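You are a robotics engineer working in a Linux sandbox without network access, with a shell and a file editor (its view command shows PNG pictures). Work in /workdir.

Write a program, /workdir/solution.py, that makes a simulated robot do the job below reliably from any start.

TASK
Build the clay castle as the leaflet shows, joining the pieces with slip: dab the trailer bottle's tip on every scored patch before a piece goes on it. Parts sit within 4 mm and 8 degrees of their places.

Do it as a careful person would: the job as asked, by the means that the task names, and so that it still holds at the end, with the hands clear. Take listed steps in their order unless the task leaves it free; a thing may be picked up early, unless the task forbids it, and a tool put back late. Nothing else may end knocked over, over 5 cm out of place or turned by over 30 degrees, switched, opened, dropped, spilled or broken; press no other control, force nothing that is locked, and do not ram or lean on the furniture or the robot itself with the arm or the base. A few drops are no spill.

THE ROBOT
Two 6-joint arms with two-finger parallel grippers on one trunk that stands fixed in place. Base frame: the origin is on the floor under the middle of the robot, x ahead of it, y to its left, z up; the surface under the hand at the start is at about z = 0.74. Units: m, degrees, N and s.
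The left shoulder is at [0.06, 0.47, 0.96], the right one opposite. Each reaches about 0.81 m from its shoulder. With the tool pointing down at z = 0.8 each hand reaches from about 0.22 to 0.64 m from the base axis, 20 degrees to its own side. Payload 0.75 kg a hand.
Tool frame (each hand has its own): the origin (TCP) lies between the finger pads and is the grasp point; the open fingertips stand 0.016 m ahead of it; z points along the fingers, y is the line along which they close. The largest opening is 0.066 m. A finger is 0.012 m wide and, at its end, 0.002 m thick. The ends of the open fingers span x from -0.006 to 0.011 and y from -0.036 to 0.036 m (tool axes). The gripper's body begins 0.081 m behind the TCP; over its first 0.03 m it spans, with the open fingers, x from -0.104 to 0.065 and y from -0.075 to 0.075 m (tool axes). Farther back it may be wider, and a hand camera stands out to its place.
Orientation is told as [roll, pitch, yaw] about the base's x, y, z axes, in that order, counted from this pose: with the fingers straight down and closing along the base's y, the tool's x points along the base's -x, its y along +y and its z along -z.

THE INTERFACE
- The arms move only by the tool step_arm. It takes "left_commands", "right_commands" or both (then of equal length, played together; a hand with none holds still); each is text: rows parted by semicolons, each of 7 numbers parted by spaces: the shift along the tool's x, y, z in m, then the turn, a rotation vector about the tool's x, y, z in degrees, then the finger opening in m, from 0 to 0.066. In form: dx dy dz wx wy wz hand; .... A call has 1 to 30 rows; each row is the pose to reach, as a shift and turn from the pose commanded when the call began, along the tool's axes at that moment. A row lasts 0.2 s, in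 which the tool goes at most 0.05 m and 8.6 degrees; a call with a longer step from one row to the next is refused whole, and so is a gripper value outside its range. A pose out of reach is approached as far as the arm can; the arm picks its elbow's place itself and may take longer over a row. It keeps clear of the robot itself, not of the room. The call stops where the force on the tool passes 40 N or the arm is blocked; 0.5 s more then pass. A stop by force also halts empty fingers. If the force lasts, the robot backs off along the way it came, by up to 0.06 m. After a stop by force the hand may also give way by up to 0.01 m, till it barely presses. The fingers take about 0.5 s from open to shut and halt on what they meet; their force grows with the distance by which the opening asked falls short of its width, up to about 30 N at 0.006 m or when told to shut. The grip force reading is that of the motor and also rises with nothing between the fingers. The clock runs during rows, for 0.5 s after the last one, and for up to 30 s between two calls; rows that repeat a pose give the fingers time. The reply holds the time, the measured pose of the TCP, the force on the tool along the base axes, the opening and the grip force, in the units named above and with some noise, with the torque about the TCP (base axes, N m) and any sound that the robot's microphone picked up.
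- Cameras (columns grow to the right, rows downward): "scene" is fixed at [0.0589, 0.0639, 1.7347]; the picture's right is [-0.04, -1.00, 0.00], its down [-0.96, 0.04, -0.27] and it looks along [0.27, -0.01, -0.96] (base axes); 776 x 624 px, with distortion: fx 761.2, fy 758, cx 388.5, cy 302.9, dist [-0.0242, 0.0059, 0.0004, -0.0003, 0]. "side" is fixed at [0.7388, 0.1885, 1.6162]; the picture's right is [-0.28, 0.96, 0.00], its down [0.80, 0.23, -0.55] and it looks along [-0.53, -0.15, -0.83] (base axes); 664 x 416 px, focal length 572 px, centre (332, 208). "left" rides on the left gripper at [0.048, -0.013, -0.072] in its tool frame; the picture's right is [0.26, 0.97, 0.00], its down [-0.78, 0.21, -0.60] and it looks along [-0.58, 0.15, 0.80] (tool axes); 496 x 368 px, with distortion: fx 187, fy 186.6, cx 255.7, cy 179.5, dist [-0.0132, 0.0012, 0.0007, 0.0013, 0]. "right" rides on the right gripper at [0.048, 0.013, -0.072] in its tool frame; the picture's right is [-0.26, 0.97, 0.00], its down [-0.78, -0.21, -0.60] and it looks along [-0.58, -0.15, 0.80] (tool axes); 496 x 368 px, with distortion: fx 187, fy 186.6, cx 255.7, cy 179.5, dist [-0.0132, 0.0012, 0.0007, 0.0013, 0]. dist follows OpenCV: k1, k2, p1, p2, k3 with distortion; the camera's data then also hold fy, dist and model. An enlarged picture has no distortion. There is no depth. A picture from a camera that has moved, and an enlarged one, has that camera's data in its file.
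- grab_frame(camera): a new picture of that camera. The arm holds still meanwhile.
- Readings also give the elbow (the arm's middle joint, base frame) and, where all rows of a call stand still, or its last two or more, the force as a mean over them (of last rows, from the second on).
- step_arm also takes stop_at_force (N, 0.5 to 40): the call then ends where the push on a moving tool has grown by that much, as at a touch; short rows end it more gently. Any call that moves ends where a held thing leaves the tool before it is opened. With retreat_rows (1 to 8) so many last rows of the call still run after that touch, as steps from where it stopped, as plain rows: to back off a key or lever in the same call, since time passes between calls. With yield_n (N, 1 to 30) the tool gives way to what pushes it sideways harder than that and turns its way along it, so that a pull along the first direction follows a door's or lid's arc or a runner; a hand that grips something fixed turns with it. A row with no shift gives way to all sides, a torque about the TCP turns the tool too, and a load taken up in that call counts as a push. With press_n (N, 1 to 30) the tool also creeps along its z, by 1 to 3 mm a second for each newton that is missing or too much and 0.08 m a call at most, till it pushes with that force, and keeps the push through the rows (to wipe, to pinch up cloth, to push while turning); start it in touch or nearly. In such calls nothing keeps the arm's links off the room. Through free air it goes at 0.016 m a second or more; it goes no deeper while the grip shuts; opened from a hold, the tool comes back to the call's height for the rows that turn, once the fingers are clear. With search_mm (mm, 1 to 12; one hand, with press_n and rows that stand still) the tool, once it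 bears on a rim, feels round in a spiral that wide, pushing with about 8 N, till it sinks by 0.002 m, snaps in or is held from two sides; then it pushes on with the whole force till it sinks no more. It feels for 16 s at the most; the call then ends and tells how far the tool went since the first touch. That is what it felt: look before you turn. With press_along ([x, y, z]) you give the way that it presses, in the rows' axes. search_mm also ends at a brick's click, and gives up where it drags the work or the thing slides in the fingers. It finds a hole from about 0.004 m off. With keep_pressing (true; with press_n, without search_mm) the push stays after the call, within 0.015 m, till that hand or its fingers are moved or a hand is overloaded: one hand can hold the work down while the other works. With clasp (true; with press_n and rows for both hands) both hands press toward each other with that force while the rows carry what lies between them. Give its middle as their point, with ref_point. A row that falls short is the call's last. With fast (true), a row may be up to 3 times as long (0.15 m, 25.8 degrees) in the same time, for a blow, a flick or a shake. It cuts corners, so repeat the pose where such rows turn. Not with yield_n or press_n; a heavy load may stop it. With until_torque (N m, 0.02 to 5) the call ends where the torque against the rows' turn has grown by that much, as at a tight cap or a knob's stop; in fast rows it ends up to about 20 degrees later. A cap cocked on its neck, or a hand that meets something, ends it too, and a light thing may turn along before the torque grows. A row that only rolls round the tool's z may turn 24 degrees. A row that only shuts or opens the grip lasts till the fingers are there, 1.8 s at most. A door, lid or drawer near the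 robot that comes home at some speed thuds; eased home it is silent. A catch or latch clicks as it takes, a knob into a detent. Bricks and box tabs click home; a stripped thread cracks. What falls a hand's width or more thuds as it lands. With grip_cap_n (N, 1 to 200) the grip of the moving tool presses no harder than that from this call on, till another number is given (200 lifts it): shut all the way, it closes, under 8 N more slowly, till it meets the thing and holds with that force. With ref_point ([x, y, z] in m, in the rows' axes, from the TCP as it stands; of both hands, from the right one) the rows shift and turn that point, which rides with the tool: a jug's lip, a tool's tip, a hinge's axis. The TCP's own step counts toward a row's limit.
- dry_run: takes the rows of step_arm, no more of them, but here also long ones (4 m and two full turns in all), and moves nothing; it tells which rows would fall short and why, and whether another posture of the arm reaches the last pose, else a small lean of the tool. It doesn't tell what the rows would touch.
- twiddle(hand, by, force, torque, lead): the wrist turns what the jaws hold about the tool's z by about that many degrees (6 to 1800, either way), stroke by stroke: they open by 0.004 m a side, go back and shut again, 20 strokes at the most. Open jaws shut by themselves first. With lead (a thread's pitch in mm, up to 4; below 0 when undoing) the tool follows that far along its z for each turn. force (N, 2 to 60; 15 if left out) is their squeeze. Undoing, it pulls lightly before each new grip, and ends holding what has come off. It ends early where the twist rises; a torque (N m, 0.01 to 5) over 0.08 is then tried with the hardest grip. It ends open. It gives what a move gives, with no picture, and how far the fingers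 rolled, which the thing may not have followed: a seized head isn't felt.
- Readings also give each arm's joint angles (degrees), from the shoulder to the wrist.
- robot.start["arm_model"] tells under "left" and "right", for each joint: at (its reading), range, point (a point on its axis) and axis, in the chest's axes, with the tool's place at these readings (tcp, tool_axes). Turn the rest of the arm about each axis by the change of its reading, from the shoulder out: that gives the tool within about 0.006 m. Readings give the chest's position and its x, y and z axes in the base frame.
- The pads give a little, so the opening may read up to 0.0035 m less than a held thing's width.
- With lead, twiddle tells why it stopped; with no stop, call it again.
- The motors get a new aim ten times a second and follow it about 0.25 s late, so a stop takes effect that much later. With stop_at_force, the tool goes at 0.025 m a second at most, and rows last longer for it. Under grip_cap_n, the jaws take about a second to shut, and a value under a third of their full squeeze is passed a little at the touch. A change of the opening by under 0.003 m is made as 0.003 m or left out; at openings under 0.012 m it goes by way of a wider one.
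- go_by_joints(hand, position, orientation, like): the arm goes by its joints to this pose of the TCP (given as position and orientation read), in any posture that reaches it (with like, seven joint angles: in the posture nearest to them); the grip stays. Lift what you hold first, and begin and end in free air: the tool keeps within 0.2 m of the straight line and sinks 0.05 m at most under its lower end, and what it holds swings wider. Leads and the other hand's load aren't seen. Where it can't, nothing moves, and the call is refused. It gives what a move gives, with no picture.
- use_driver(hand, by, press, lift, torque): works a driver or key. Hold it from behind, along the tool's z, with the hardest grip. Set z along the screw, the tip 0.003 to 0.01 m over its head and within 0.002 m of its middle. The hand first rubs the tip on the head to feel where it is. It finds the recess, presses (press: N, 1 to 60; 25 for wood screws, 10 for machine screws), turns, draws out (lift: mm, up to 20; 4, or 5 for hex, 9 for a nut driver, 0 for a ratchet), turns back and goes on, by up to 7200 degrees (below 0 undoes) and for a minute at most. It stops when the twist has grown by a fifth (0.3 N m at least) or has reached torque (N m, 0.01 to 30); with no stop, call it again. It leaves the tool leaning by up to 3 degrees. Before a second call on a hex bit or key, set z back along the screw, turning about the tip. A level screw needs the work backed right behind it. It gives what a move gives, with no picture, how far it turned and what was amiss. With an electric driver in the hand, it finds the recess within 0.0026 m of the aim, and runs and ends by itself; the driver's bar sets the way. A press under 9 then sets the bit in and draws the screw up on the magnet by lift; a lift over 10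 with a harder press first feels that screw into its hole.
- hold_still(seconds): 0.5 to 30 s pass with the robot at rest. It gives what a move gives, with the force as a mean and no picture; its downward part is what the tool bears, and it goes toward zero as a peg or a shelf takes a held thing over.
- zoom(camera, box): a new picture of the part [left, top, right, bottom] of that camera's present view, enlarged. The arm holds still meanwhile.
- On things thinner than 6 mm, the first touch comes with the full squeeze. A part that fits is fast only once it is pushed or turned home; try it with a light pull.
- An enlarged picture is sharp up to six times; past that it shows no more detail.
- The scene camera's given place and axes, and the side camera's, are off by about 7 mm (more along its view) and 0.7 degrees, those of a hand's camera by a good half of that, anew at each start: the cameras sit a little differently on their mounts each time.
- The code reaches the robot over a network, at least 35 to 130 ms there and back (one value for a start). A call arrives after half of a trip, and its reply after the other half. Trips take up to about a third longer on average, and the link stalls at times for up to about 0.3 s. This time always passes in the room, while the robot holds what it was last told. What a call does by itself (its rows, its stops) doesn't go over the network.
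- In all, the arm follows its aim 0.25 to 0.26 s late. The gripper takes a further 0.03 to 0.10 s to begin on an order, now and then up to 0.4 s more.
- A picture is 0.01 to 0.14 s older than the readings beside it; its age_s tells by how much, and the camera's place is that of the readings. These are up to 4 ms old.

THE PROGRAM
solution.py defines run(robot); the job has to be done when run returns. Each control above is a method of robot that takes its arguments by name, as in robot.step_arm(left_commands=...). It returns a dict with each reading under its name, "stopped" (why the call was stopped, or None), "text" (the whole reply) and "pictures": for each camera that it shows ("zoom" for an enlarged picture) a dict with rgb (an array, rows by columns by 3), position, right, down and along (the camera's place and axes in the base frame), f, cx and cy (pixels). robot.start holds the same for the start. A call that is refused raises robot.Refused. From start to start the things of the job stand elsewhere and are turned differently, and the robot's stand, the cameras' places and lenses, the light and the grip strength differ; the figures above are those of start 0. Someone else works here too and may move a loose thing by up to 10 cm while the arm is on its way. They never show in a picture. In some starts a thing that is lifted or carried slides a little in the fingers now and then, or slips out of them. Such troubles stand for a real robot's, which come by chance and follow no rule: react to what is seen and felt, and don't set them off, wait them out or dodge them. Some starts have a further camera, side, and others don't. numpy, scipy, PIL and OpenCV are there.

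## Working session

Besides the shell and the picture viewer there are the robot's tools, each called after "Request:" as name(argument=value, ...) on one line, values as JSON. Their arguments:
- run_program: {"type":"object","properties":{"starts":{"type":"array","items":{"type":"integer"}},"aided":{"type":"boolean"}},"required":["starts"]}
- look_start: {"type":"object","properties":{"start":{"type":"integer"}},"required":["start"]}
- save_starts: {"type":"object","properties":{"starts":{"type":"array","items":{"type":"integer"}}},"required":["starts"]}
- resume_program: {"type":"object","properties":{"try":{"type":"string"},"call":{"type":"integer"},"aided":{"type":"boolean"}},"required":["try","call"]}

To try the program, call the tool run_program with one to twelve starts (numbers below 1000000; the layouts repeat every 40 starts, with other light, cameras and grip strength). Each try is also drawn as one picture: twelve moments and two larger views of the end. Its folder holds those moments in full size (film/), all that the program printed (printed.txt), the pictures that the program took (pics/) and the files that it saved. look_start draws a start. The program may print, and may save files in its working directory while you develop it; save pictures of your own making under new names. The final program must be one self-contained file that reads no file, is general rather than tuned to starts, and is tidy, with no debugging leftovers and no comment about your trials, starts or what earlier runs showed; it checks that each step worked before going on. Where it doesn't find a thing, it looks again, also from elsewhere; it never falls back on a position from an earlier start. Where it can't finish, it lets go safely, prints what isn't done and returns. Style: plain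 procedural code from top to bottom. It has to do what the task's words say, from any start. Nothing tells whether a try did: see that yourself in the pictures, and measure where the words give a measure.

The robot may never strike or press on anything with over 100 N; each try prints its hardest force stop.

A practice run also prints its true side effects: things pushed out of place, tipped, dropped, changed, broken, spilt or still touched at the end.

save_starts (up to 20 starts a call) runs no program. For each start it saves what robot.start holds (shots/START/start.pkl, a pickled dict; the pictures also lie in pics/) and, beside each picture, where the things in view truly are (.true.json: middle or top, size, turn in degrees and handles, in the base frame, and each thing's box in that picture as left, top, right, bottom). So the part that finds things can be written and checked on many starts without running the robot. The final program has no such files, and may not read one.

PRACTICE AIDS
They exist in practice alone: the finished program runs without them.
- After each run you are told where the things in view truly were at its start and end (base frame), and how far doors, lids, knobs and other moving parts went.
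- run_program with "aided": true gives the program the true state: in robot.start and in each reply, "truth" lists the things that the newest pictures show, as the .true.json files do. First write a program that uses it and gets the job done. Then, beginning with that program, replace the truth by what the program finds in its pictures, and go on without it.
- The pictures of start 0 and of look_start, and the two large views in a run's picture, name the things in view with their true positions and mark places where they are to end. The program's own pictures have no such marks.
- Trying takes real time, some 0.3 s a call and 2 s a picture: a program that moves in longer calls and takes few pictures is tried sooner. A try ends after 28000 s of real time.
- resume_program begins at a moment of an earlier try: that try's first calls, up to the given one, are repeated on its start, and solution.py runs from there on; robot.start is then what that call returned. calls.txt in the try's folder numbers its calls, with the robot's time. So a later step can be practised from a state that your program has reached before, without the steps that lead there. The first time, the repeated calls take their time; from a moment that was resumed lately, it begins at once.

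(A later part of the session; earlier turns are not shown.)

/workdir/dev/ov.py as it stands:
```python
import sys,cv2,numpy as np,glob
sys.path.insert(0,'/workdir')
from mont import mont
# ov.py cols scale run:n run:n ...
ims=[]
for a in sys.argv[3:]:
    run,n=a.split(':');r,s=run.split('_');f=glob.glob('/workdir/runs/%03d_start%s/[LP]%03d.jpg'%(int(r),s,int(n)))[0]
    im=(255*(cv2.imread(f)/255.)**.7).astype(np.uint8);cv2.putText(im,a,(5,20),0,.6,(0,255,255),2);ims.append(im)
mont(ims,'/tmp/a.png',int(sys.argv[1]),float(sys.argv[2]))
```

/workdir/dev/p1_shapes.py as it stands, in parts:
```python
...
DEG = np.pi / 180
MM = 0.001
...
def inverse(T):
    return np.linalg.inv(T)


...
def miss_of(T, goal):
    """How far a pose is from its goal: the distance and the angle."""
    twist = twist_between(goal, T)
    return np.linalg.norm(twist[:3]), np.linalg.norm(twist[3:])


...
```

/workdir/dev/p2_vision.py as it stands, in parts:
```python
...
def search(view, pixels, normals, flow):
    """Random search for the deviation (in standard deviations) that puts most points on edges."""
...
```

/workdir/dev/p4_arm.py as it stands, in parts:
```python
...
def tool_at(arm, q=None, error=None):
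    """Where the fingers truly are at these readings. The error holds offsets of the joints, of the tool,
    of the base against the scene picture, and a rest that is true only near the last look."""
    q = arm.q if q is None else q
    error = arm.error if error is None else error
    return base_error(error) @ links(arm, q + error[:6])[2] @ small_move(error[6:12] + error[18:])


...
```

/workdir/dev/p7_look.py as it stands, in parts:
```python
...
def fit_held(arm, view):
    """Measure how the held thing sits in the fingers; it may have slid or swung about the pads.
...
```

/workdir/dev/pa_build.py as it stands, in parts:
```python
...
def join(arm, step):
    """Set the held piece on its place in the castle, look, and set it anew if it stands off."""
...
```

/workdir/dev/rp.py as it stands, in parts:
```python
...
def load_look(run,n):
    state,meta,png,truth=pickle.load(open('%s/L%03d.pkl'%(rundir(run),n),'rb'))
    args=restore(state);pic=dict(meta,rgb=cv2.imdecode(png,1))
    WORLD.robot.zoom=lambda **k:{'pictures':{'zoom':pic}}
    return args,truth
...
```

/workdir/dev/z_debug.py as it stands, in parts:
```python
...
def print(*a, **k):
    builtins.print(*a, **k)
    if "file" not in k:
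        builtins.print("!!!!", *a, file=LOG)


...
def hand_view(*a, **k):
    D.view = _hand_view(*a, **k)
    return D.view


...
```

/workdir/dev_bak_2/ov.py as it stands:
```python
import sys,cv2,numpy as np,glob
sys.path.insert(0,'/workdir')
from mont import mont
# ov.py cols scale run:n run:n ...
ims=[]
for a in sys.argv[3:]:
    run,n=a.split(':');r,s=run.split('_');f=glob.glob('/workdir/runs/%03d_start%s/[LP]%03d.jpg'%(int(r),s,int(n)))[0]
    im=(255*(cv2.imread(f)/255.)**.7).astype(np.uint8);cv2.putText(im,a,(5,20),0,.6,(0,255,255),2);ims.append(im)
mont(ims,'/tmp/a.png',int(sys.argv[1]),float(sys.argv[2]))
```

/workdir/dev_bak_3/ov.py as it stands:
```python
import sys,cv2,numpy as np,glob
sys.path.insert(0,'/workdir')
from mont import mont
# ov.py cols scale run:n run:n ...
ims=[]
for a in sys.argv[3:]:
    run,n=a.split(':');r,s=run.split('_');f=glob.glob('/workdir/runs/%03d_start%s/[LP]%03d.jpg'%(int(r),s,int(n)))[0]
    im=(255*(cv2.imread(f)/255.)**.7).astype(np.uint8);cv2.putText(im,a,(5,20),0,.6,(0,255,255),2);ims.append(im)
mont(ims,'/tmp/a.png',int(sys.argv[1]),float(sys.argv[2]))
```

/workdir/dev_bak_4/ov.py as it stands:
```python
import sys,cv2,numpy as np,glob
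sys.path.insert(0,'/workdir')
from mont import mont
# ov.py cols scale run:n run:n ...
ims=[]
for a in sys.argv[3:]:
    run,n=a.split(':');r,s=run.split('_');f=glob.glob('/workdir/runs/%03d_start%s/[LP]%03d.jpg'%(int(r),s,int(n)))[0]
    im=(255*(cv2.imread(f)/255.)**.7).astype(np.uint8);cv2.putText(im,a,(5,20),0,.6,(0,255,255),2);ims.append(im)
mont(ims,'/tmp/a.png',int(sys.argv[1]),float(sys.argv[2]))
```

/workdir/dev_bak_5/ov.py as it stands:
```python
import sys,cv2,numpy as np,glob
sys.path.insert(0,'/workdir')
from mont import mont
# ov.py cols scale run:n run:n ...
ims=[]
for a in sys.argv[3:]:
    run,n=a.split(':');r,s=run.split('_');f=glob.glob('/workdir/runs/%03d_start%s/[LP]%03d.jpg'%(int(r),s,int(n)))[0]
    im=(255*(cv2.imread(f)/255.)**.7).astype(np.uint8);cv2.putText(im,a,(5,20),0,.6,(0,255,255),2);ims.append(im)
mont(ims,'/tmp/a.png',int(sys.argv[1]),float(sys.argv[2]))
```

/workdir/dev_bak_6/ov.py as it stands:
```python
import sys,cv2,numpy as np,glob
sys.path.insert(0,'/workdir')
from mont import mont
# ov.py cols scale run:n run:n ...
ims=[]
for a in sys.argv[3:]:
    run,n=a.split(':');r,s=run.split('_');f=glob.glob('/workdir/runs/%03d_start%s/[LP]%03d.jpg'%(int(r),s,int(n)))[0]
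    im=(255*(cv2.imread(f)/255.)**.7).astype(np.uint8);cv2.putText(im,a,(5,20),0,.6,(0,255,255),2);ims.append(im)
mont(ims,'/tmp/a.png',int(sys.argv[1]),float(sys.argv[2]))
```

Request:
run_program(starts=[2108,2072,2048,2059,2060,2069,2049,2067,2064,2075])

```text
start 2108: the program ran to its end; ended at 1126 s after 617 calls; force stops 0; side effects: none; picture: runs/045_start2108/film.png
truly, at the start (base frame, m): castle floor middle [0.419, -0.02, 0.753], turned -90.0 degrees; gate wall middle [0.373, 0.17, 0.776], turned -90.0 degrees; window wall middle [0.445, 0.155, 0.776], turned -90.0 degrees; short wall middle [0.268, -0.022, 0.776], turned -11.0 degrees; round tower middle [0.526, 0.287, 0.768], turned -120.0 degrees; cone roof middle [0.353, -0.166, 0.769], turned 66.0 degrees; short wall middle [0.359, 0.356, 0.744], turned -169.0 degrees; round tower middle [0.319, 0.178, 0.783], turned 108.0 degrees; cone roof middle [0.287, -0.23, 0.769], turned 86.0 degrees; battlement roof middle [0.46, -0.198, 0.758], turned 111.0 degrees; square turret middle [0.279, 0.1, 0.762], turned -56.0 degrees; pyramid spire middle [0.28, -0.071, 0.765], turned -157.0 degrees; slip trailer bottle middle [0.395, -0.305, 0.829], turned -90.0 degrees; trailer stand middle [0.395, -0.305, 0.786], turned -90.0 degrees; clay pieces board middle [0.365, -0.02, 0.744], turned -90.0 degrees; castle leaflet middle [0.622, -0.04, 0.873], turned -90.0 degrees
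truly, at the end (base frame, m): castle floor middle [0.41, -0.027, 0.753], turned -89.0 degrees; gate wall middle [0.393, -0.027, 0.786], turned 91.0 degrees; window wall middle [0.439, -0.026, 0.786], turned 92.0 degrees; short wall middle [0.417, 0.01, 0.786], turned 0.0 degrees; round tower middle [0.418, -0.094, 0.794], turned 82.0 degrees; cone roof middle [0.415, 0.041, 0.85], turned 37.0 degrees; short wall middle [0.419, -0.063, 0.786], turned 0.0 degrees; round tower middle [0.416, 0.04, 0.794], turned -24.0 degrees; cone roof middle [0.419, -0.095, 0.849], turned 102.0 degrees; battlement roof middle [0.417, -0.027, 0.823], turned -89.0 degrees; square turret middle [0.418, -0.026, 0.838], turned -88.0 degrees; pyramid spire middle [0.417, -0.025, 0.869], turned -178.0 degrees; slip trailer bottle middle [0.39, -0.307, 0.829], turned -96.0 degrees; black engobe brush middle [0.518, 0.7, 0.746], turned -88.0 degrees; slip brush middle [0.515, 0.47, 0.746], turned -86.0 degrees; trailer stand middle [0.39, -0.306, 0.786], turned -89.0 degrees

start 2072: the program ran to its end; ended at 1595 s after 866 calls; force stops 1, the hardest at 43 N; side effects: none; picture: runs/045_start2072/film.png
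truly, at the start (base frame, m): castle floor middle [0.514, -0.026, 0.753], turned -176.0 degrees; gate wall middle [0.473, 0.12, 0.776], turned -90.0 degrees; window wall middle [0.545, 0.105, 0.776], turned -90.0 degrees; short wall middle [0.369, 0.126, 0.776], turned -161.0 degrees; round tower middle [0.521, 0.258, 0.783], turned 164.0 degrees; cone roof middle [0.377, -0.178, 0.769], turned -74.0 degrees; short wall middle [0.634, 0.193, 0.757], turned 97.0 degrees; round tower middle [0.416, 0.222, 0.783], turned -91.0 degrees; cone roof middle [0.497, -0.155, 0.769], turned 163.0 degrees; battlement roof middle [0.525, -0.248, 0.758], turned -90.0 degrees; square turret middle [0.377, 0.018, 0.762], turned -23.0 degrees; pyramid spire middle [0.421, -0.328, 0.765], turned -115.0 degrees; clay pieces board middle [0.465, -0.07, 0.744], turned -90.0 degrees; slip trailer bottle middle [0.495, -0.355, 0.829], turned -90.0 degrees; wire scoring tool middle [0.626, 0.209, 0.746], turned -86.0 degrees; trailer stand middle [0.495, -0.355, 0.786], turned -90.0 degrees
truly, at the end (base frame, m): castle floor middle [0.505, -0.028, 0.753], turned -177.0 degrees; gate wall middle [0.5, -0.007, 0.786], turned -177.0 degrees; window wall middle [0.5, -0.056, 0.786], turned -177.0 degrees; short wall middle [0.467, -0.036, 0.786], turned 93.0 degrees; round tower middle [0.436, -0.038, 0.793], turned 104.0 degrees; cone roof middle [0.432, -0.036, 0.849], turned -40.0 degrees; short wall middle [0.545, -0.031, 0.786], turned -87.0 degrees; round tower middle [0.569, -0.027, 0.793], turned -61.0 degrees; cone roof middle [0.57, -0.032, 0.849], turned 58.0 degrees; battlement roof middle [0.499, -0.033, 0.823], turned 3.0 degrees; square turret middle [0.499, -0.033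, 0.838], turned -88.0 degrees; pyramid spire middle [0.499, -0.034, 0.869], turned -88.0 degrees; slip trailer bottle middle [0.494, -0.356, 0.829], turned -90.0 degrees; trailer stand middle [0.493, -0.357, 0.786], turned -90.0 degrees; black engobe brush middle [0.618, 0.65, 0.746], turned -88.0 degrees
1097 s: the tower does not settle on its place
1273 s: the right arm stopped: stopped in row 11 (right hand): the force on the tool passed its limit at 43 N (the readings are from after the stop); the commanded pose is now the measured one

start 2048: the program ran to its end; ended at 1032 s after 561 calls; force stops 0; side effects: none; picture: runs/045_start2048/film.png
truly, at the start (base frame, m): castle floor middle [0.518, -0.052, 0.753], turned -90.0 degrees; gate wall middle [0.472, 0.138, 0.776], turned -90.0 degrees; window wall middle [0.544, 0.123, 0.776], turned -90.0 degrees; short wall middle [0.419, 0.2, 0.776], turned 86.0 degrees; round tower middle [0.626, 0.246, 0.768], turned 59.0 degrees; cone roof middle [0.405, -0.187, 0.769], turned -90.0 degrees; short wall middle [0.408, 0.049, 0.776], turned 40.0 degrees; round tower middle [0.471, 0.218, 0.783], turned -13.0 degrees; cone roof middle [0.406, -0.267, 0.769], turned -90.0 degrees; battlement roof middle [0.544, -0.242, 0.758], turned -70.0 degrees; square turret middle [0.367, -0.32, 0.762], turned 96.0 degrees; pyramid spire middle [0.376, -0.052, 0.765], turned 135.0 degrees; slip trailer bottle middle [0.496, -0.337, 0.829], turned -90.0 degrees; trailer stand middle [0.496, -0.337, 0.786], turned -90.0 degrees; clay pieces board middle [0.465, -0.052, 0.744], turned -90.0 degrees; castle leaflet middle [0.722, -0.09, 0.873], turned -90.0 degrees
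truly, at the end (base frame, m): castle floor middle [0.516, -0.052, 0.753], turned -89.0 degrees; gate wall middle [0.5, -0.052, 0.786], turned -90.0 degrees; window wall middle [0.546, -0.052, 0.786], turned -89.0 degrees; short wall middle [0.523, -0.089, 0.786], turned 1.0 degrees; round tower middle [0.524, -0.119, 0.793], turned -79.0 degrees; cone roof middle [0.522, 0.014, 0.849], turned -30.0 degrees; short wall middle [0.522, -0.013, 0.786], turned -1.0 degrees; round tower middle [0.522, 0.014, 0.793], turned -161.0 degrees; cone roof middle [0.525, -0.119, 0.849], turned 76.0 degrees; battlement roof middle [0.523, -0.053, 0.823], turned 91.0 degrees; square turret middle [0.523, -0.053, 0.838], turned 1.0 degrees; pyramid spire middle [0.524, -0.053, 0.869], turned -180.0 degrees; slip trailer bottle middle [0.491, -0.338, 0.829], turned -91.0 degrees; trailer stand middle [0.493, -0.338, 0.786], turned -90.0 degrees; black engobe brush middle [0.618, 0.65, 0.746], turned -88.0 degrees; slip brush middle [0.616, 0.42, 0.746], turned -89.0 degrees

start 2059: the program ran to its end; ended at 1141 s after 599 calls; force stops 0; side effects: none; picture: runs/045_start2059/film.png
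truly, at the start (base frame, m): castle floor middle [0.517, -0.136, 0.753], turned -93.0 degrees; gate wall middle [0.473, 0.07, 0.776], turned -90.0 degrees; window wall middle [0.545, 0.055, 0.776], turned -90.0 degrees; short wall middle [0.609, -0.001, 0.769], turned -178.0 degrees; round tower middle [0.412, 0.101, 0.783], turned -37.0 degrees; cone roof middle [0.409, -0.342, 0.769], turned 107.0 degrees; short wall middle [0.35, 0.013, 0.776], turned -98.0 degrees; round tower middle [0.615, 0.19, 0.768], turned -26.0 degrees; cone roof middle [0.36, -0.409, 0.769], turned -105.0 degrees; battlement roof middle [0.509, -0.305, 0.758], turned -90.0 degrees; square turret middle [0.364, 0.237, 0.754], turned 164.0 degrees; pyramid spire middle [0.381, -0.094, 0.765], turned -155.0 degrees; slip trailer bottle middle [0.495, -0.405, 0.829], turned -90.0 degrees; trailer stand middle [0.495, -0.405, 0.786], turned -90.0 degrees; clay pieces board middle [0.465, -0.12, 0.744], turned -90.0 degrees; wire scoring tool middle [0.625, 0.159, 0.746], turned -86.0 degrees
truly, at the end (base frame, m): castle floor middle [0.512, -0.135, 0.753], turned -92.0 degrees; gate wall middle [0.497, -0.132, 0.786], turned -92.0 degrees; window wall middle [0.541, -0.136, 0.786], turned -92.0 degrees; short wall middle [0.52, -0.098, 0.786], turned 177.0 degrees; round tower middle [0.522, -0.067, 0.793], turned -145.0 degrees; cone roof middle [0.522, -0.067, 0.849], turned 179.0 degrees; short wall middle [0.517, -0.172, 0.786], turned 177.0 degrees; round tower middle [0.517, -0.204, 0.794], turned 77.0 degrees; cone roof middle [0.516, -0.203, 0.849], turned -78.0 degrees; battlement roof middle [0.519, -0.136, 0.824], turned 88.0 degrees; square turret middle [0.519, -0.135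, 0.839], turned 179.0 degrees; pyramid spire middle [0.519, -0.135, 0.87], turned -92.0 degrees; slip trailer bottle middle [0.494, -0.405, 0.829], turned -91.0 degrees; trailer stand middle [0.494, -0.405, 0.786], turned -90.0 degrees; black engobe brush middle [0.618, 0.6, 0.746], turned -88.0 degrees
truly, parts that move: right table drawer slides from 0 (shut) to 320 (open) mm: 0 at the start, 0 to 0 on the way, 0 at the end

start 2060: the program ran to its end; ended at 1038 s after 576 calls; force stops 0; side effects: none; picture: runs/045_start2060/film.png
truly, at the start (base frame, m): castle floor middle [0.445, -0.156, 0.753], turned 92.0 degrees; gate wall middle [0.423, 0.07, 0.776], turned -90.0 degrees; window wall middle [0.495, 0.055, 0.776], turned -90.0 degrees; short wall middle [0.322, 0.112, 0.776], turned 14.0 degrees; round tower middle [0.573, 0.205, 0.768], turned 102.0 degrees; cone roof middle [0.33, -0.251, 0.769], turned -20.0 degrees; short wall middle [0.304, 0.15, 0.776], turned -122.0 degrees; round tower middle [0.373, 0.197, 0.783], turned 121.0 degrees; cone roof middle [0.309, -0.413, 0.769], turned -99.0 degrees; battlement roof middle [0.461, -0.319, 0.758], turned -12.0 degrees; square turret middle [0.348, 0.03, 0.762], turned 155.0 degrees; pyramid spire middle [0.304, -0.168, 0.765], turned -18.0 degrees; slip trailer bottle middle [0.445, -0.405, 0.829], turned -90.0 degrees; clay pieces board middle [0.415, -0.12, 0.744], turned -90.0 degrees; trailer stand middle [0.445, -0.405, 0.786], turned -90.0 degrees; wire scoring tool middle [0.568, 0.159, 0.746], turned -86.0 degrees
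truly, at the end (base frame, m): castle floor middle [0.443, -0.158, 0.753], turned 93.0 degrees; gate wall middle [0.462, -0.156, 0.786], turned -88.0 degrees; window wall middle [0.414, -0.157, 0.786], turned -88.0 degrees; short wall middle [0.442, -0.195, 0.786], turned -177.0 degrees; round tower middle [0.434, -0.091, 0.794], turned -31.0 degrees; cone roof middle [0.44, -0.226, 0.849], turned -3.0 degrees; short wall middle [0.436, -0.121, 0.786], turned -178.0 degrees; round tower middle [0.44, -0.226, 0.794], turned 155.0 degrees; cone roof middle [0.434, -0.091, 0.849], turned -128.0 degrees; battlement roof middle [0.437, -0.158, 0.823], turned 92.0 degrees; square turret middle [0.437, -0.159, 0.838], turned 92.0 degrees; pyramid spire middle [0.437, -0.158, 0.869], turned 3.0 degrees; slip trailer bottle middle [0.442, -0.407, 0.829], turned -90.0 degrees; trailer stand middle [0.442, -0.406, 0.786], turned -91.0 degrees; black engobe brush middle [0.568, 0.6, 0.746], turned -88.0 degrees; slip brush middle [0.568, 0.37, 0.746], turned -93.0 degrees
truly, parts that move: right table drawer slides from 0 (shut) to 320 (open) mm: 0 at the start, 0 to 0 on the way, 0 at the end

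start 2069: the program ran to its end; ended at 1060 s after 565 calls; force stops 0; side effects: none; picture: runs/045_start2069/film.png
truly, at the start (base frame, m): castle floor middle [0.472, -0.054, 0.753], turned -89.0 degrees; gate wall middle [0.423, 0.135, 0.776], turned -89.0 degrees; window wall middle [0.495, 0.121, 0.776], turned -89.0 degrees; short wall middle [0.347, 0.266, 0.776], turned -136.0 degrees; round tower middle [0.573, 0.244, 0.768], turned -104.0 degrees; cone roof middle [0.333, -0.264, 0.769], turned -71.0 degrees; short wall middle [0.339, -0.072, 0.776], turned -69.0 degrees; round tower middle [0.413, 0.269, 0.783], turned 163.0 degrees; cone roof middle [0.347, -0.358, 0.769], turned 67.0 degrees; battlement roof middle [0.453, -0.218, 0.758], turned 150.0 degrees; square turret middle [0.481, 0.219, 0.762], turned -175.0 degrees; pyramid spire middle [0.337, -0.136, 0.765], turned -84.0 degrees; slip trailer bottle middle [0.453, -0.339, 0.829], turned -89.0 degrees; trailer stand middle [0.453, -0.339, 0.786], turned -89.0 degrees; clay pieces board middle [0.418, -0.055, 0.744], turned -89.0 degrees; wire scoring tool middle [0.565, 0.208, 0.746], turned -86.0 degrees
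truly, at the end (base frame, m): castle floor middle [0.468, -0.053, 0.753], turned -89.0 degrees; gate wall middle [0.452, -0.052, 0.786], turned -89.0 degrees; window wall middle [0.498, -0.051, 0.787], turned -88.0 degrees; short wall middle [0.474, -0.09, 0.787], turned 180.0 degrees; round tower middle [0.472, 0.014, 0.794], turned -105.0 degrees; cone roof middle [0.474, 0.016, 0.849], turned 123.0 degrees; short wall middle [0.474, -0.015, 0.786], turned 0.0 degrees; round tower middle [0.475, -0.12, 0.794], turned 61.0 degrees; cone roof middle [0.475, -0.119, 0.849], turned 96.0 degrees; battlement roof middle [0.475, -0.051, 0.824], turned -89.0 degrees; square turret middle [0.474, -0.052, 0.839], turned 1.0 degrees; pyramid spire middle [0.473, -0.051, 0.869], turned -179.0 degrees; slip trailer bottle middle [0.451, -0.341, 0.829], turned -90.0 degrees; trailer stand middle [0.45, -0.341, 0.786], turned -89.0 degrees; black engobe brush middle [0.568, 0.65, 0.746], turned -88.0 degrees; slip brush middle [0.568, 0.42, 0.746], turned -93.0 degrees

start 2049: the program ran to its end; ended at 1013 s after 551 calls; force stops 0; side effects: none; picture: runs/045_start2049/film.png
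truly, at the start (base frame, m): castle floor middle [0.538, 0.031, 0.753], turned -76.0 degrees; gate wall middle [0.473, 0.22, 0.776], turned -90.0 degrees; window wall middle [0.545, 0.205, 0.776], turned -90.0 degrees; short wall middle [0.639, 0.294, 0.763], turned 5.0 degrees; round tower middle [0.537, 0.349, 0.783], turned -112.0 degrees; cone roof middle [0.377, -0.149, 0.769], turned -77.0 degrees; short wall middle [0.369, 0.165, 0.776], turned 134.0 degrees; round tower middle [0.364, 0.22, 0.783], turned -42.0 degrees; cone roof middle [0.389, -0.26, 0.769], turned 74.0 degrees; battlement roof middle [0.525, -0.148, 0.758], turned -90.0 degrees; square turret middle [0.437, 0.112, 0.762], turned -109.0 degrees; pyramid spire middle [0.369, 0.074, 0.765], turned 154.0 degrees; slip trailer bottle middle [0.495, -0.255, 0.829], turned -90.0 degrees; trailer stand middle [0.495, -0.255, 0.786], turned -90.0 degrees; clay pieces board middle [0.465, 0.03, 0.744], turned -90.0 degrees
truly, at the end (base frame, m): castle floor middle [0.552, 0.035, 0.753], turned -67.0 degrees; gate wall middle [0.473, 0.22, 0.776], turned -90.0 degrees; window wall middle [0.58, 0.046, 0.786], turned -66.0 degrees; short wall middle [0.571, 0.011, 0.786], turned -159.0 degrees; round tower middle [0.537, 0.349, 0.783], turned -112.0 degrees; cone roof middle [0.377, -0.149, 0.769], turned -77.0 degrees; short wall middle [0.543, 0.071, 0.786], turned 24.0 degrees; round tower middle [0.364, 0.22, 0.783], turned -42.0 degrees; cone roof middle [0.389, -0.26, 0.769], turned 74.0 degrees; battlement roof middle [0.525, -0.148, 0.758], turned -90.0 degrees; square turret middle [0.437, 0.112, 0.762], turned -109.0 degrees; pyramid spire middle [0.369, 0.074, 0.765], turned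 154.0 degrees; clay pieces board middle [0.465, 0.03, 0.744], turned -90.0 degrees; castle leaflet middle [0.722, 0.01, 0.873], turned -90.0 degrees; slip trailer bottle middle [0.496, -0.254, 0.829], turned -84.0 degrees; trailer stand middle [0.495, -0.255, 0.786], turned -90.0 degrees
395 s: the short wall is not seen on the castle
447 s: the short wall is not where it seemed to lie
486 s: the short wall is not where it seemed to lie
525 s: the short wall is not where it seemed to lie
564 s: the short wall is not where it seemed to lie
615 s: the short wall is not where it seemed to lie
685 s: the short wall is not where it seemed to lie
758 s: the short wall is not where it seemed to lie
828 s: the short wall is not where it seemed to lie
900 s: the short wall is not where it seemed to lie
971 s: the short wall is not where it seemed to lie
1013 s: the short wall is not where it seemed to lie

start 2067: the program ran to its end; ended at 1085 s after 574 calls; force stops 0; side effects: none; picture: runs/045_start2067/film.png
truly, at the start (base frame, m): castle floor middle [0.469, 0.03, 0.753], turned -90.0 degrees; gate wall middle [0.423, 0.22, 0.776], turned -90.0 degrees; window wall middle [0.495, 0.205, 0.776], turned -90.0 degrees; short wall middle [0.303, 0.163, 0.776], turned 167.0 degrees; round tower middle [0.313, 0.259, 0.783], turned 137.0 degrees; cone roof middle [0.369, -0.277, 0.769], turned -70.0 degrees; short wall middle [0.393, -0.028, 0.776], turned 110.0 degrees; round tower middle [0.568, 0.237, 0.758], turned -88.0 degrees; cone roof middle [0.365, 0.072, 0.769], turned -162.0 degrees; battlement roof middle [0.44, -0.14, 0.758], turned -19.0 degrees; square turret middle [0.364, 0.389, 0.754], turned -12.0 degrees; pyramid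 spire middle [0.478, 0.288, 0.765], turned 161.0 degrees; slip trailer bottle middle [0.445, -0.255, 0.829], turned -90.0 degrees; clay pieces board middle [0.415, 0.03, 0.744], turned -90.0 degrees; trailer stand middle [0.445, -0.255, 0.786], turned -90.0 degrees
truly, at the end (base frame, m): castle floor middle [0.469, 0.03, 0.753], turned -90.0 degrees; gate wall middle [0.451, 0.031, 0.786], turned 90.0 degrees; window wall middle [0.497, 0.031, 0.786], turned -90.0 degrees; short wall middle [0.476, -0.007, 0.786], turned 0.0 degrees; round tower middle [0.476, -0.038, 0.794], turned 3.0 degrees; cone roof middle [0.476, -0.038, 0.849], turned 80.0 degrees; round tower middle [0.476, 0.096, 0.794], turned -176.0 degrees; cone roof middle [0.475, 0.097, 0.85], turned -87.0 degrees; battlement roof middle [0.475, 0.031, 0.823], turned 90.0 degrees; square turret middle [0.476, 0.031, 0.838], turned 179.0 degrees; pyramid spire middle [0.476, 0.03, 0.869], turned 180.0 degrees; slip brush middle [0.568, 0.52, 0.746], turned -93.0 degrees; slip trailer bottle middle [0.443, -0.257, 0.829], turned -93.0 degrees; trailer stand middle [0.444, -0.256, 0.786], turned -89.0 degrees; wooden spoon middle [0.612, 0.45, 0.747], turned -89.0 degrees
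truly, parts that move: right table drawer slides from 0 (shut) to 320 (open) mm: 0 at the start, 0 to 0 on the way, 0 at the end

start 2064: the program ran to its end; ended at 1074 s after 583 calls; force stops 0; side effects: none; picture: runs/045_start2064/film.png
truly, at the start (base frame, m): castle floor middle [0.468, -0.02, 0.753], turned -90.0 degrees; gate wall middle [0.423, 0.17, 0.776], turned -90.0 degrees; window wall middle [0.495, 0.155, 0.776], turned -90.0 degrees; short wall middle [0.315, 0.029, 0.776], turned -13.0 degrees; round tower middle [0.575, 0.252, 0.769], turned -89.0 degrees; cone roof middle [0.315, -0.114, 0.769], turned 127.0 degrees; short wall middle [0.449, 0.267, 0.776], turned -161.0 degrees; round tower middle [0.404, 0.355, 0.758], turned 176.0 degrees; cone roof middle [0.321, -0.318, 0.769], turned -164.0 degrees; battlement roof middle [0.367, -0.207, 0.758], turned 37.0 degrees; square turret middle [0.328, 0.251, 0.762], turned -60.0 degrees; pyramid spire middle [0.335, -0.017, 0.765], turned -91.0 degrees; slip trailer bottle middle [0.445, -0.305, 0.829], turned -90.0 degrees; clay pieces board middle [0.415, -0.02, 0.744], turned -90.0 degrees; trailer stand middle [0.445, -0.305, 0.786], turned -90.0 degrees; wire scoring tool middle [0.571, 0.259, 0.746], turned -86.0 degrees
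truly, at the end (base frame, m): castle floor middle [0.467, -0.019, 0.753], turned -91.0 degrees; gate wall middle [0.45, -0.019, 0.786], turned 89.0 degrees; window wall middle [0.496, -0.019, 0.786], turned -90.0 degrees; short wall middle [0.475, 0.018, 0.786], turned -2.0 degrees; round tower middle [0.475, 0.049, 0.794], turned -147.0 degrees; cone roof middle [0.475, 0.05, 0.849], turned 112.0 degrees; short wall middle [0.47, -0.056, 0.786], turned -1.0 degrees; round tower middle [0.471, -0.087, 0.794], turned 107.0 degrees; cone roof middle [0.472, -0.086, 0.849], turned -4.0 degrees; battlement roof middle [0.473, -0.019, 0.823], turned -91.0 degrees; square turret middle [0.474, -0.019, 0.838], turned 178.0 degrees; pyramid spire middle [0.475, -0.02, 0.869], turned -91.0 degrees; slip trailer bottle middle [0.441, -0.311, 0.829], turned -81.0 degrees; black engobe brush middle [0.568, 0.7, 0.746], turned -88.0 degrees; trailer stand middle [0.442, -0.309, 0.786], turned -93.0 degrees; slip brush middle [0.568, 0.47, 0.746], turned -93.0 degrees

start 2075: the program ran to its end; ended at 1390 s after 752 calls; force stops 0; side effects: none; picture: runs/045_start2075/film.png
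truly, at the start (base frame, m): castle floor middle [0.389, -0.159, 0.753], turned -92.0 degrees; gate wall middle [0.323, 0.02, 0.776], turned -90.0 degrees; window wall middle [0.395, 0.005, 0.776], turned -90.0 degrees; short wall middle [0.495, 0.075, 0.751], turned -94.0 degrees; round tower middle [0.233, -0.04, 0.783], turned 134.0 degrees; cone roof middle [0.275, -0.292, 0.769], turned 68.0 degrees; short wall middle [0.212, 0.203, 0.744], turned 42.0 degrees; round tower middle [0.412, 0.117, 0.783], turned 30.0 degrees; cone roof middle [0.287, -0.364, 0.769], turned -146.0 degrees; battlement roof middle [0.375, -0.348, 0.758], turned -90.0 degrees; square turret middle [0.361, -0.009, 0.762], turned -1.0 degrees; pyramid spire middle [0.217, -0.368, 0.765], turned 75.0 degrees; slip trailer bottle middle [0.345, -0.455, 0.829], turned -90.0 degrees; castle leaflet middle [0.572, -0.19, 0.873], turned -90.0 degrees; clay pieces board middle [0.315, -0.17, 0.744], turned -90.0 degrees; trailer stand middle [0.345, -0.455, 0.786], turned -90.0 degrees
truly, at the end (base frame, m): castle floor middle [0.389, -0.159, 0.753], turned -92.0 degrees; gate wall middle [0.373, -0.158, 0.786], turned -93.0 degrees; window wall middle [0.418, -0.16, 0.786], turned -92.0 degrees; short wall middle [0.397, -0.121, 0.786], turned 176.0 degrees; round tower middle [0.398, -0.091, 0.793], turned 43.0 degrees; cone roof middle [0.398, -0.092, 0.849], turned 6.0 degrees; short wall middle [0.394, -0.196, 0.786], turned -3.0 degrees; round tower middle [0.394, -0.226, 0.793], turned 55.0 degrees; cone roof middle [0.394, -0.227, 0.849], turned -132.0 degrees; battlement roof middle [0.395, -0.16, 0.823], turned -93.0 degrees; square turret middle [0.397, -0.159, 0.838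], turned -2.0 degrees; pyramid spire middle [0.397, -0.158, 0.869], turned -92.0 degrees; slip trailer bottle middle [0.343, -0.456, 0.829], turned -105.0 degrees; trailer stand middle [0.343, -0.456, 0.786], turned -90.0 degrees; black engobe brush middle [0.468, 0.55, 0.746], turned -88.0 degrees; slip brush middle [0.468, 0.32, 0.746], turned -93.0 degrees
798 s: the right hand lost its hold
842 s: the spire was let go leaning and has to be found again
873 s: the right hand lost its hold
912 s: the spire was let go leaning and has to be found again
976 s: the spire was let go leaning and has to be found again
1164 s: the right hand lost its hold
```

```bash
cd /workdir/runs/045_start2049; awk '/join short/{c++} c==2{print; n++} n>34{exit}' log.txt | cut -c1-200 | sed 's/    settle/settle/'
```

```text
[  348 c200 p74] join short wall
[  354 c202 p75] L61 r q0.42/0.93 0.1s tool[1.1 0.1 0.4][ 0. -0.1 -0.1] floor(122,0.95,0.78)[-0.6 0. -0. ][ 0. -0. -0.] held(141)[-8.1 -0.3 14.3][ 0.5 -6.3 0.1] 
[  357 c203 p75] settle miss [-2.6 0.5 -3.1][-0.1 1.3 0.7] F [1.9, 1.6, 2.2]
[  357 c204 p76] L62 r q0.68/1.08 0.1s tool[ 0.3 -0. -0.2][ 0. 0. -0.] held(137)[-3.2 -0.9 3. ][ 3. -3.1 2.6] 
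[  360 c205 p76] settle miss [-2.4 0.5 -1. ][-0.1 0.3 0.2] F [0.7, 2.0, 1.4]
[  360 c206 p77] L63 r q0.70/1.03 0.1s tool[-0.2 -0.1 -0.4][-0. -0.1 -0.1] held(149)[ 0.  0.1 -0. ][-0. -0.1 0.4] 
[  363 c207 p77] settle touch miss [ 1.2 -0.4 2.2][ 0.1 -0.2 -0.1] F [-1.2, -1.1, 5.6]
[  363 c207 p77]   touch_down -> -0.3 0.0s
[  363 c208 p78] L64 r q0.62/0.99 0.2s tool[-0.2 0. -0.1][-0. -0. -0.] held(148)[11.  3.2 -9.3][-2.1 20.8 -0.1] 
[  366 c209 p78] settle touch miss [-3.5 4.  0.1][0.7 0.1 0.9] F [1.5, 1.6, 1.5]
[  368 c210 p78] settle touch miss [-3.7 5.7 2.3][ 0.8 -0.1 1.2] F [-0.6, 0.6, 3.6]
[  368 c210 p78]   touch_down -> -2.4 0.0s
[  368 c211 p79] L65 r q0.37/0.79 0.1s tool[-3.5 -0.4 1.1][-0.1 0.1 0. ] held(118)[ 0.1 -2.6 -0.6][ 1.1 0. -1.2] 
[  370 c212 p79] settle touch miss [-3.9 6.7 1.3][0.8 0.3 1.4] F [-0.4, 0.3, 3.3]
[  372 c213 p79] settle touch miss [-3.  4.9 3.4][ 0.8 -0.2 1. ] F [0.2, 0.0, 4.0]
[  372 c213 p79]   touch_down -> -1.3 0.0s
[  372 c214 p80] L66 r q0.39/0.65 0.2s tool[-1.9 -0. -0.3][-0.1 -0.2 0.1] held(125)[ 2.1 -0.1 -3.3][0.4 2.2 0.7] 
[  375 c215 p80] settle touch miss [-3.4 5.5 -0.2][0.6 0.3 1.2] F [-1.7, -0.6, 2.4]
[  377 c216 p80] settle touch miss [-2.9 4.1 1.8][ 0.4 -0.1 1. ] F [-1.4, 0.0, 3.2]
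[  377 c216 p80]   touch_down -> -2.9 0.0s
[  377 c217 p81] L67 r q0.39/0.61 0.3s tool[-1.  0.1 0.3][-0. -0.1 0.1] held(121)[-0.4 0.2 0.6][ 0.1 -0.4 0.6] 
[  380 c218 p81] settle touch miss [-2.2 4.9 0.4][0.6 0.4 0.8] F [-0.5, 0.9, 2.0]
[  382 c219 p81] settle touch miss [-2.4 4.4 2.2][0.7 0.1 0.8] F [-0.1, -0.9, 5.3]
[  382 c219 p81]   touch_down -> -2.5 0.0s
[  382 c220 p82] L68 r q0.39/0.62 0.2s tool[-0.9 0.1 0.1][-0.1 -0.1 0. ] held(69)[-0.1 1.  0.2][-0.5 -0.1 1.3] 
[  384 c221 p82] settle touch miss [-1.9 4.6 0.3][0.8 0.2 0.9] F [-0.9, -0.2, 3.5]
[  386 c222 p82] settle touch miss [0.7 3.9 3.8][ 0.7 -0.3 0.8] F [0.8, 0.9, 3.7]
[  386 c222 p82]   touch_down -> -0.9 0.0s
[  386 c223 p83] L69 r q0.38/0.57 0.2s tool[-0.1 0.4 0.5][-0.1 -0.1 0.1] held(70)[-0.4 -1.  1.3][ 0. -1.3 -1.2] 
[  389 c224 p83] settle touch miss [-0.3 3.5 1.9][ 0.7 -0.2 1. ] F [1.6, 0.8, 2.6]
[  389 c224 p83]   touch_down -> -0.6 0.0s
[  389 c225 p84] L70 r q0.38/0.67 0.2s tool[0.2 0.6 0.4][-0.1 0.  0.1] held(127)[ 0.6 -0.4 -1. ][ 0.6 1.1 -0.3] 
[  391 c226 p84] settle touch miss [-0.7 4.2 2.3][0.6 0.1 1.2] F [-0.4, -0.6, 2.8]
[  391 c226 p84]   touch_down -> -0.2 0.0s
[  393 c228 p84]     fingers 33.6 -> 33.8
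```

```bash
cd /workdir/runs/045_start2049; grep -n "L60 " -B2 -A4 log.txt | cut -c1-170; cd ../../dev; python3 ov.py 3 0.85 45_2049:60 45_2049:61 45_2049:62 45_2049:63 45_2049:64 45_2049:66
```

```text
162-[  330 c193 p73] pick short wall right tilt 30 at [408.5  -5.5 763.7] cost 2.8
163-[  343 c196 p73]     settle miss [-1.5 -2.2 -0. ][-0.6 -0.5 -0.3] F [0.3, 0.6, 3.0]
164:[  343 c197 p74] L60 r q0.68 0.2s tool[0. 1. 1.4][0.2 0.1 0.2] short wall(168,0.70,0.65)[-0.  0.2 -0. ][-0.  0. -0.7]
165-[  346 c198 p74]     settle miss [ 0.6 -0.8 1.1][-0.2 -0. -0. ] F [0.8, 1.4, 1.9]
166-[  347 c199 p74]     fingers 0.0 -> 9.3
167-[  348 c200 p74] join short wall
168-[  354 c202 p75] L61 r q0.42/0.93 0.1s tool[1.1 0.1 0.4][ 0. -0.1 -0.1] floor(122,0.95,0.78)[-0.6 0. -0. ][ 0. -0. -0.] held(141)[-8.1 -0.3 14.3][ 0.5 -6.3 0.1] 
```

View /tmp/a.png

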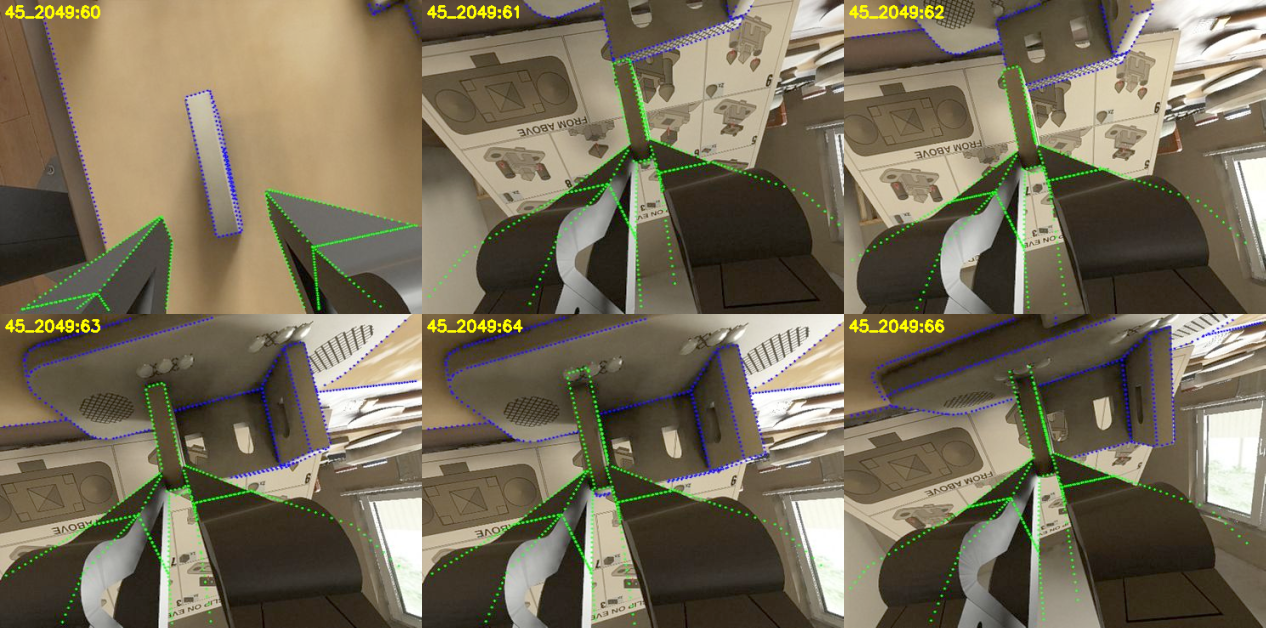

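```bash
cd /workdir/dev; sed -n '/^def fit(/,/^def [a-z_]*(.*/p' p2_vision.py | head -75; python3 - <<'EOF'
import re,glob,numpy as np
for d in sorted(glob.glob('/workdir/runs/04[125]_*')):
    out=[];kind=''
    for l in open(d+'/log.txt'):
        m=re.search(r'\] pick (\w+)',l)
        if m: kind=m[1]
        m=re.search(r' L(\d+) . q([\d.]+).*held\(\d+\)\[([^\]]*)\]\[([^\]]*)\]',l)
        if m:
            a,b=(np.linalg.norm([float(x) for x in m[i].split()]) for i in (3,4))
            if a>3 or b>4: out.append('L%s %s q%s %.0fmm %.0fd'%(m[1],kind[:4],m[2],a,b))
    if out: print(d[14:],' | '.join(out)[:330])
EOF
```

```text
def fit(view, things, freedoms, screens=(), others=(), step=4.0, wide=True):
    """Move the camera and things within their freedoms till the things' edges lie on the picture's.

    screens and others only hide. Each thing gets seen (number of visible edge points) and
    match (the share of them that lie on an edge); each freedom gets its remaining covariance."""
    solids = list(things) + list(others)
    screens = list(screens) + without(view.riders, *things)
    movers = [[view] + view.riders if f.things is None else f.things for f in freedoms]
    origins = [[t.T for t in group] for group in movers]
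    spans = np.cumsum([0] + [len(f.z) for f in freedoms])

    def place():
        for f, group, origin in zip(freedoms, movers, origins):
            for thing, T in zip(group, origin):
                thing.T = twisted(T, f.factor @ f.z, f.pivot)

    def gather(chosen):
        found = [edge_points(view, t, step, solids, screens) for t in chosen]
        owner = np.concatenate([np.full(len(p[0]), i) for i, p in enumerate(found)])
        return owner, *(np.vstack(a) for a in zip(*found))

    def flow_of(f, chosen, owner, points):
        moved = [f.things is None or among(t, f.things) for t in chosen]
        sign = -1.0 if f.things is None else 1.0
        return sign * np.array(moved)[owner, None, None] * (pixel_flow(view, points, f.pivot) @ f.factor)

    for f in freedoms if wide else ():
        chosen = things if f.things is None else f.things
        owner, points, pixels, normals = gather(chosen)
        if len(points) >= 12:
            some = RNG.permutation(len(points))[:300]
            f.z = search(view, pixels[some], normals[some], flow_of(f, chosen, owner[some], points[some]))
            place()
    information = np.eye(spans[-1])
    for reach in (3.0, 2.5, 2.0, 1.5):
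        owner, points, pixels, normals = gather(things)
        counts = np.bincount(owner, minlength=len(things))
        on_edge = np.zeros(len(points))
        if len(points) < 8:
            break
        offset, clear = nearest_edges(view, pixels, normals, reach)
        J = np.einsum("ni,nik->nk", normals, np.concatenate([flow_of(f, things, owner, points) for f in freedoms], 2))
        z, change = np.concatenate([f.z for f in freedoms]), np.zeros(spans[-1])
        trust = clear / 0.7 ** 2 / np.sqrt(1 + counts[owner] / 30)
        for _ in range(4):
            weight = trust / (1 + ((offset - J @ change) / (0.4 * reach)) ** 2) ** 2
            information = np.eye(len(z)) + J.T @ (J * weight[:, None])
            change = np.linalg.solve(information, J.T @ (weight * offset) - z)
        for f, a, b in zip(freedoms, spans, spans[1:]):
            f.z = (z + change)[a:b]
        place()
        on_edge = (np.abs(offset - J @ change) < 1.0) * np.minimum(clear / 0.6, 1)
    covariance = np.linalg.inv(information)
    for f, a, b in zip(freedoms, spans, spans[1:]):
        f.covariance = f.factor @ covariance[a:b, a:b] @ f.factor.T
    for i, thing in enumerate(things):
        own = owner == i
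        thing.seen, thing.match = counts[i], on_edge[own].sum() / max(counts[i], 1)
        thing.firm = firmness(view, points[own], normals[own], on_edge[own])
    return on_edge.mean() if len(on_edge) else 0.0
041_start112 L99 shor q0.71 5mm 3d | L101 shor q0.67 5mm 4d | L104 shor q0.86 3mm 5d | L106 shor q0.68 3mm 4d | L125 shor q0.76 4mm 3d
041_start120 L75 bott q0.93 7mm 2d | L87 roof q0.71 5mm 1d | L96 bott q0.93 4mm 1d
041_start41 L59 shor q0.70 3mm 3d
041_start55 L31 bott q0.89 5mm 2d | L101 bott q0.90 4mm 1d | L114 bott q0.69 3mm 2d
041_start58 L173 bott q0.95 3mm 0d
041_start73 L20 bott q0.96 4mm 1d | L34 wind q0.78 5mm 0d | L57 shor q0.73 4mm 3d
041_start74 L56 shor q0.70 3mm 1d | L58 shor q0.65 4mm 2d
042_start2001 L48 shor q0.89 4mm 1d | L125 bott q0.94 5mm 2d | L159 towe q0.77 3mm 4d
042_start2010 L34 bott q0.93 5mm 2d | L145 towe q0.80 5mm 1d
042_start2018 L112 bott q0.74 4mm 1d | L120 bott q0.64 3mm 2d | L123 bott q0.70 4mm 3d | L127 spir q0.87 2mm 6d
042_start2022 L21 shor q0.82 3mm 1d | L115 towe q0.94 3mm 2d | L123 bott q0.88 3mm 2d
042_start2032 L44 bott q0.91 3mm 2d
042_start2034 L109 bott q0.79 3mm 1d
042_start2037 L115 bott q0.77 4mm 1d | L175 cone q0.83 4mm 0d
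045_start2049 L61 shor q0.42 16mm 6d | L62 shor q0.68 4mm 5d | L64 shor q0.62 15mm 21d | L66 shor q0.39 4mm 2d
045_start2064 L54 shor q0.80 5mm 2d | L57 shor q0.84 2mm 4d | L59 shor q0.62 4mm 3d | L100 turr q0.84 10mm 7d
045_start2067 L110 bott q0.70 4mm 1d
045_start2072 L180 towe q0.87 19mm 16d | L181 towe q0.83 17mm 14d | L184 towe q0.63 3mm 3d | L207 towe q0.68 17mm 16d | L208 towe q0.86 23mm 21d | L209 towe q0.70 22mm 19d | L210 towe q0.77 5mm 4d
045_start2075 L21 shor q0.88 4mm 2d | L25 shor q0.78 4mm 3d | L42 bott q0.85 8mm 3d
045_start2108 L77 gate q0.76 8mm 2d
```

```bash
cd /workdir/dev; cat > heldtry.py <<'EOF'
exec(open('/workdir/dev/rp.py').read())
_fit=fit
def fit(view,things,freedoms,**k):
    r=_fit(view,things,freedoms,**k)
    if things==[arm.held] or len(things)==1 and things[0] is arm.held:
        t=things[0];d,a=miss_of(inverse(tool_at(arm))@t.T,G)
        print('(m%.2f f%.2f n%d %.0fmm %.0fd)'%(t.match,t.firm,t.seen,d/MM,a/DEG),end=' ')
    return r
for a in sys.argv[1:]:
    run,n=a.split(':');r,s=run.split('_')
    (arm,focus,points,least,*_),truth=load_look('%03d_start%s'%(int(r),s),int(n));G=arm.grip
    print(a,arm.held.kind,end=' ');view=hand_view(arm,points,least)
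    try: fit_held(arm,view)
    except Trouble as e: print(e,end='')
    print('=> %.0fmm %.0fd'%tuple(np.array(miss_of(arm.grip,G))/[MM,DEG]))
EOF
export OMP_NUM_THREADS=1; python3 heldtry.py 45_2049:{61,62,63,64} 45_2072:{180,181,207,208,209} 45_2064:100 45_2108:77; sed -n '/^def firmness/,/^def /p' p2_vision.py | head -16;  python3 ov.py 3 0.85 45_2072:{179,180,181,207,208} 45_2064:100
```

```text
45_2049:61 short wall (m0.60 f0.36 n156 7mm 4d) (m0.45 f0.22 n146 16mm 9d) (m0.50 f0.22 n141 16mm 6d) (m0.49 f0.22 n141 16mm 7d) => 7mm 4d
45_2049:62 short wall (m0.96 f0.40 n137 4mm 5d) (m0.97 f0.40 n136 5mm 5d) (m0.96 f0.39 n137 5mm 5d) (m0.98 f0.34 n132 5mm 5d) => 4mm 5d
45_2049:63 short wall (m0.97 f0.43 n150 0mm 0d) => 0mm 0d
45_2049:64 short wall (m0.95 f0.06 n79 0mm 1d) (m0.96 f0.07 n130 0mm 0d) (m0.96 f0.07 n130 0mm 0d) (m0.95 f0.06 n80 0mm 0d) the short wall is not seen in the fingers=> 0mm 0d
45_2072:180 tower (m0.64 f0.51 n187 14mm 10d) (m0.92 f0.85 n185 19mm 16d) => 19mm 16d
45_2072:181 tower (m0.85 f0.55 n130 17mm 14d) => 17mm 14d
45_2072:207 tower (m0.78 f0.64 n99 7mm 6d) => 7mm 6d
45_2072:208 tower (m0.44 f0.36 n108 2mm 1d) (m0.91 f0.81 n138 23mm 21d) => 23mm 21d
45_2072:209 tower (m0.45 f0.37 n150 5mm 6d) (m0.75 f0.64 n163 22mm 19d) => 22mm 19d
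45_2064:100 turret (m0.58 f0.34 n184 2mm 5d) (m0.89 f0.71 n169 10mm 7d) => 10mm 7d
45_2108:77 gate wall (m0.68 f0.63 n281 5mm 2d) (m0.81 f0.71 n272 8mm 2d) => 8mm 2d
def firmness(view, points, normals, on_edge):
    """The share of edge points that lie on an edge, among those that fix the worst fixed level direction."""
    pull = np.einsum("ni,nik->nk", normals, pixel_flow(view, points, view.T[:3, 3])[:, :, :2])
    pull *= ((points - view.T[:3, 3]) @ view.T[:3, 2] / view.f)[:, None]
    return eigvalsh(pull.T @ (pull * on_edge[:, None]), pull.T @ pull + 5 * np.eye(2))[0]


def freedom(things, factor, pivot=None):
```

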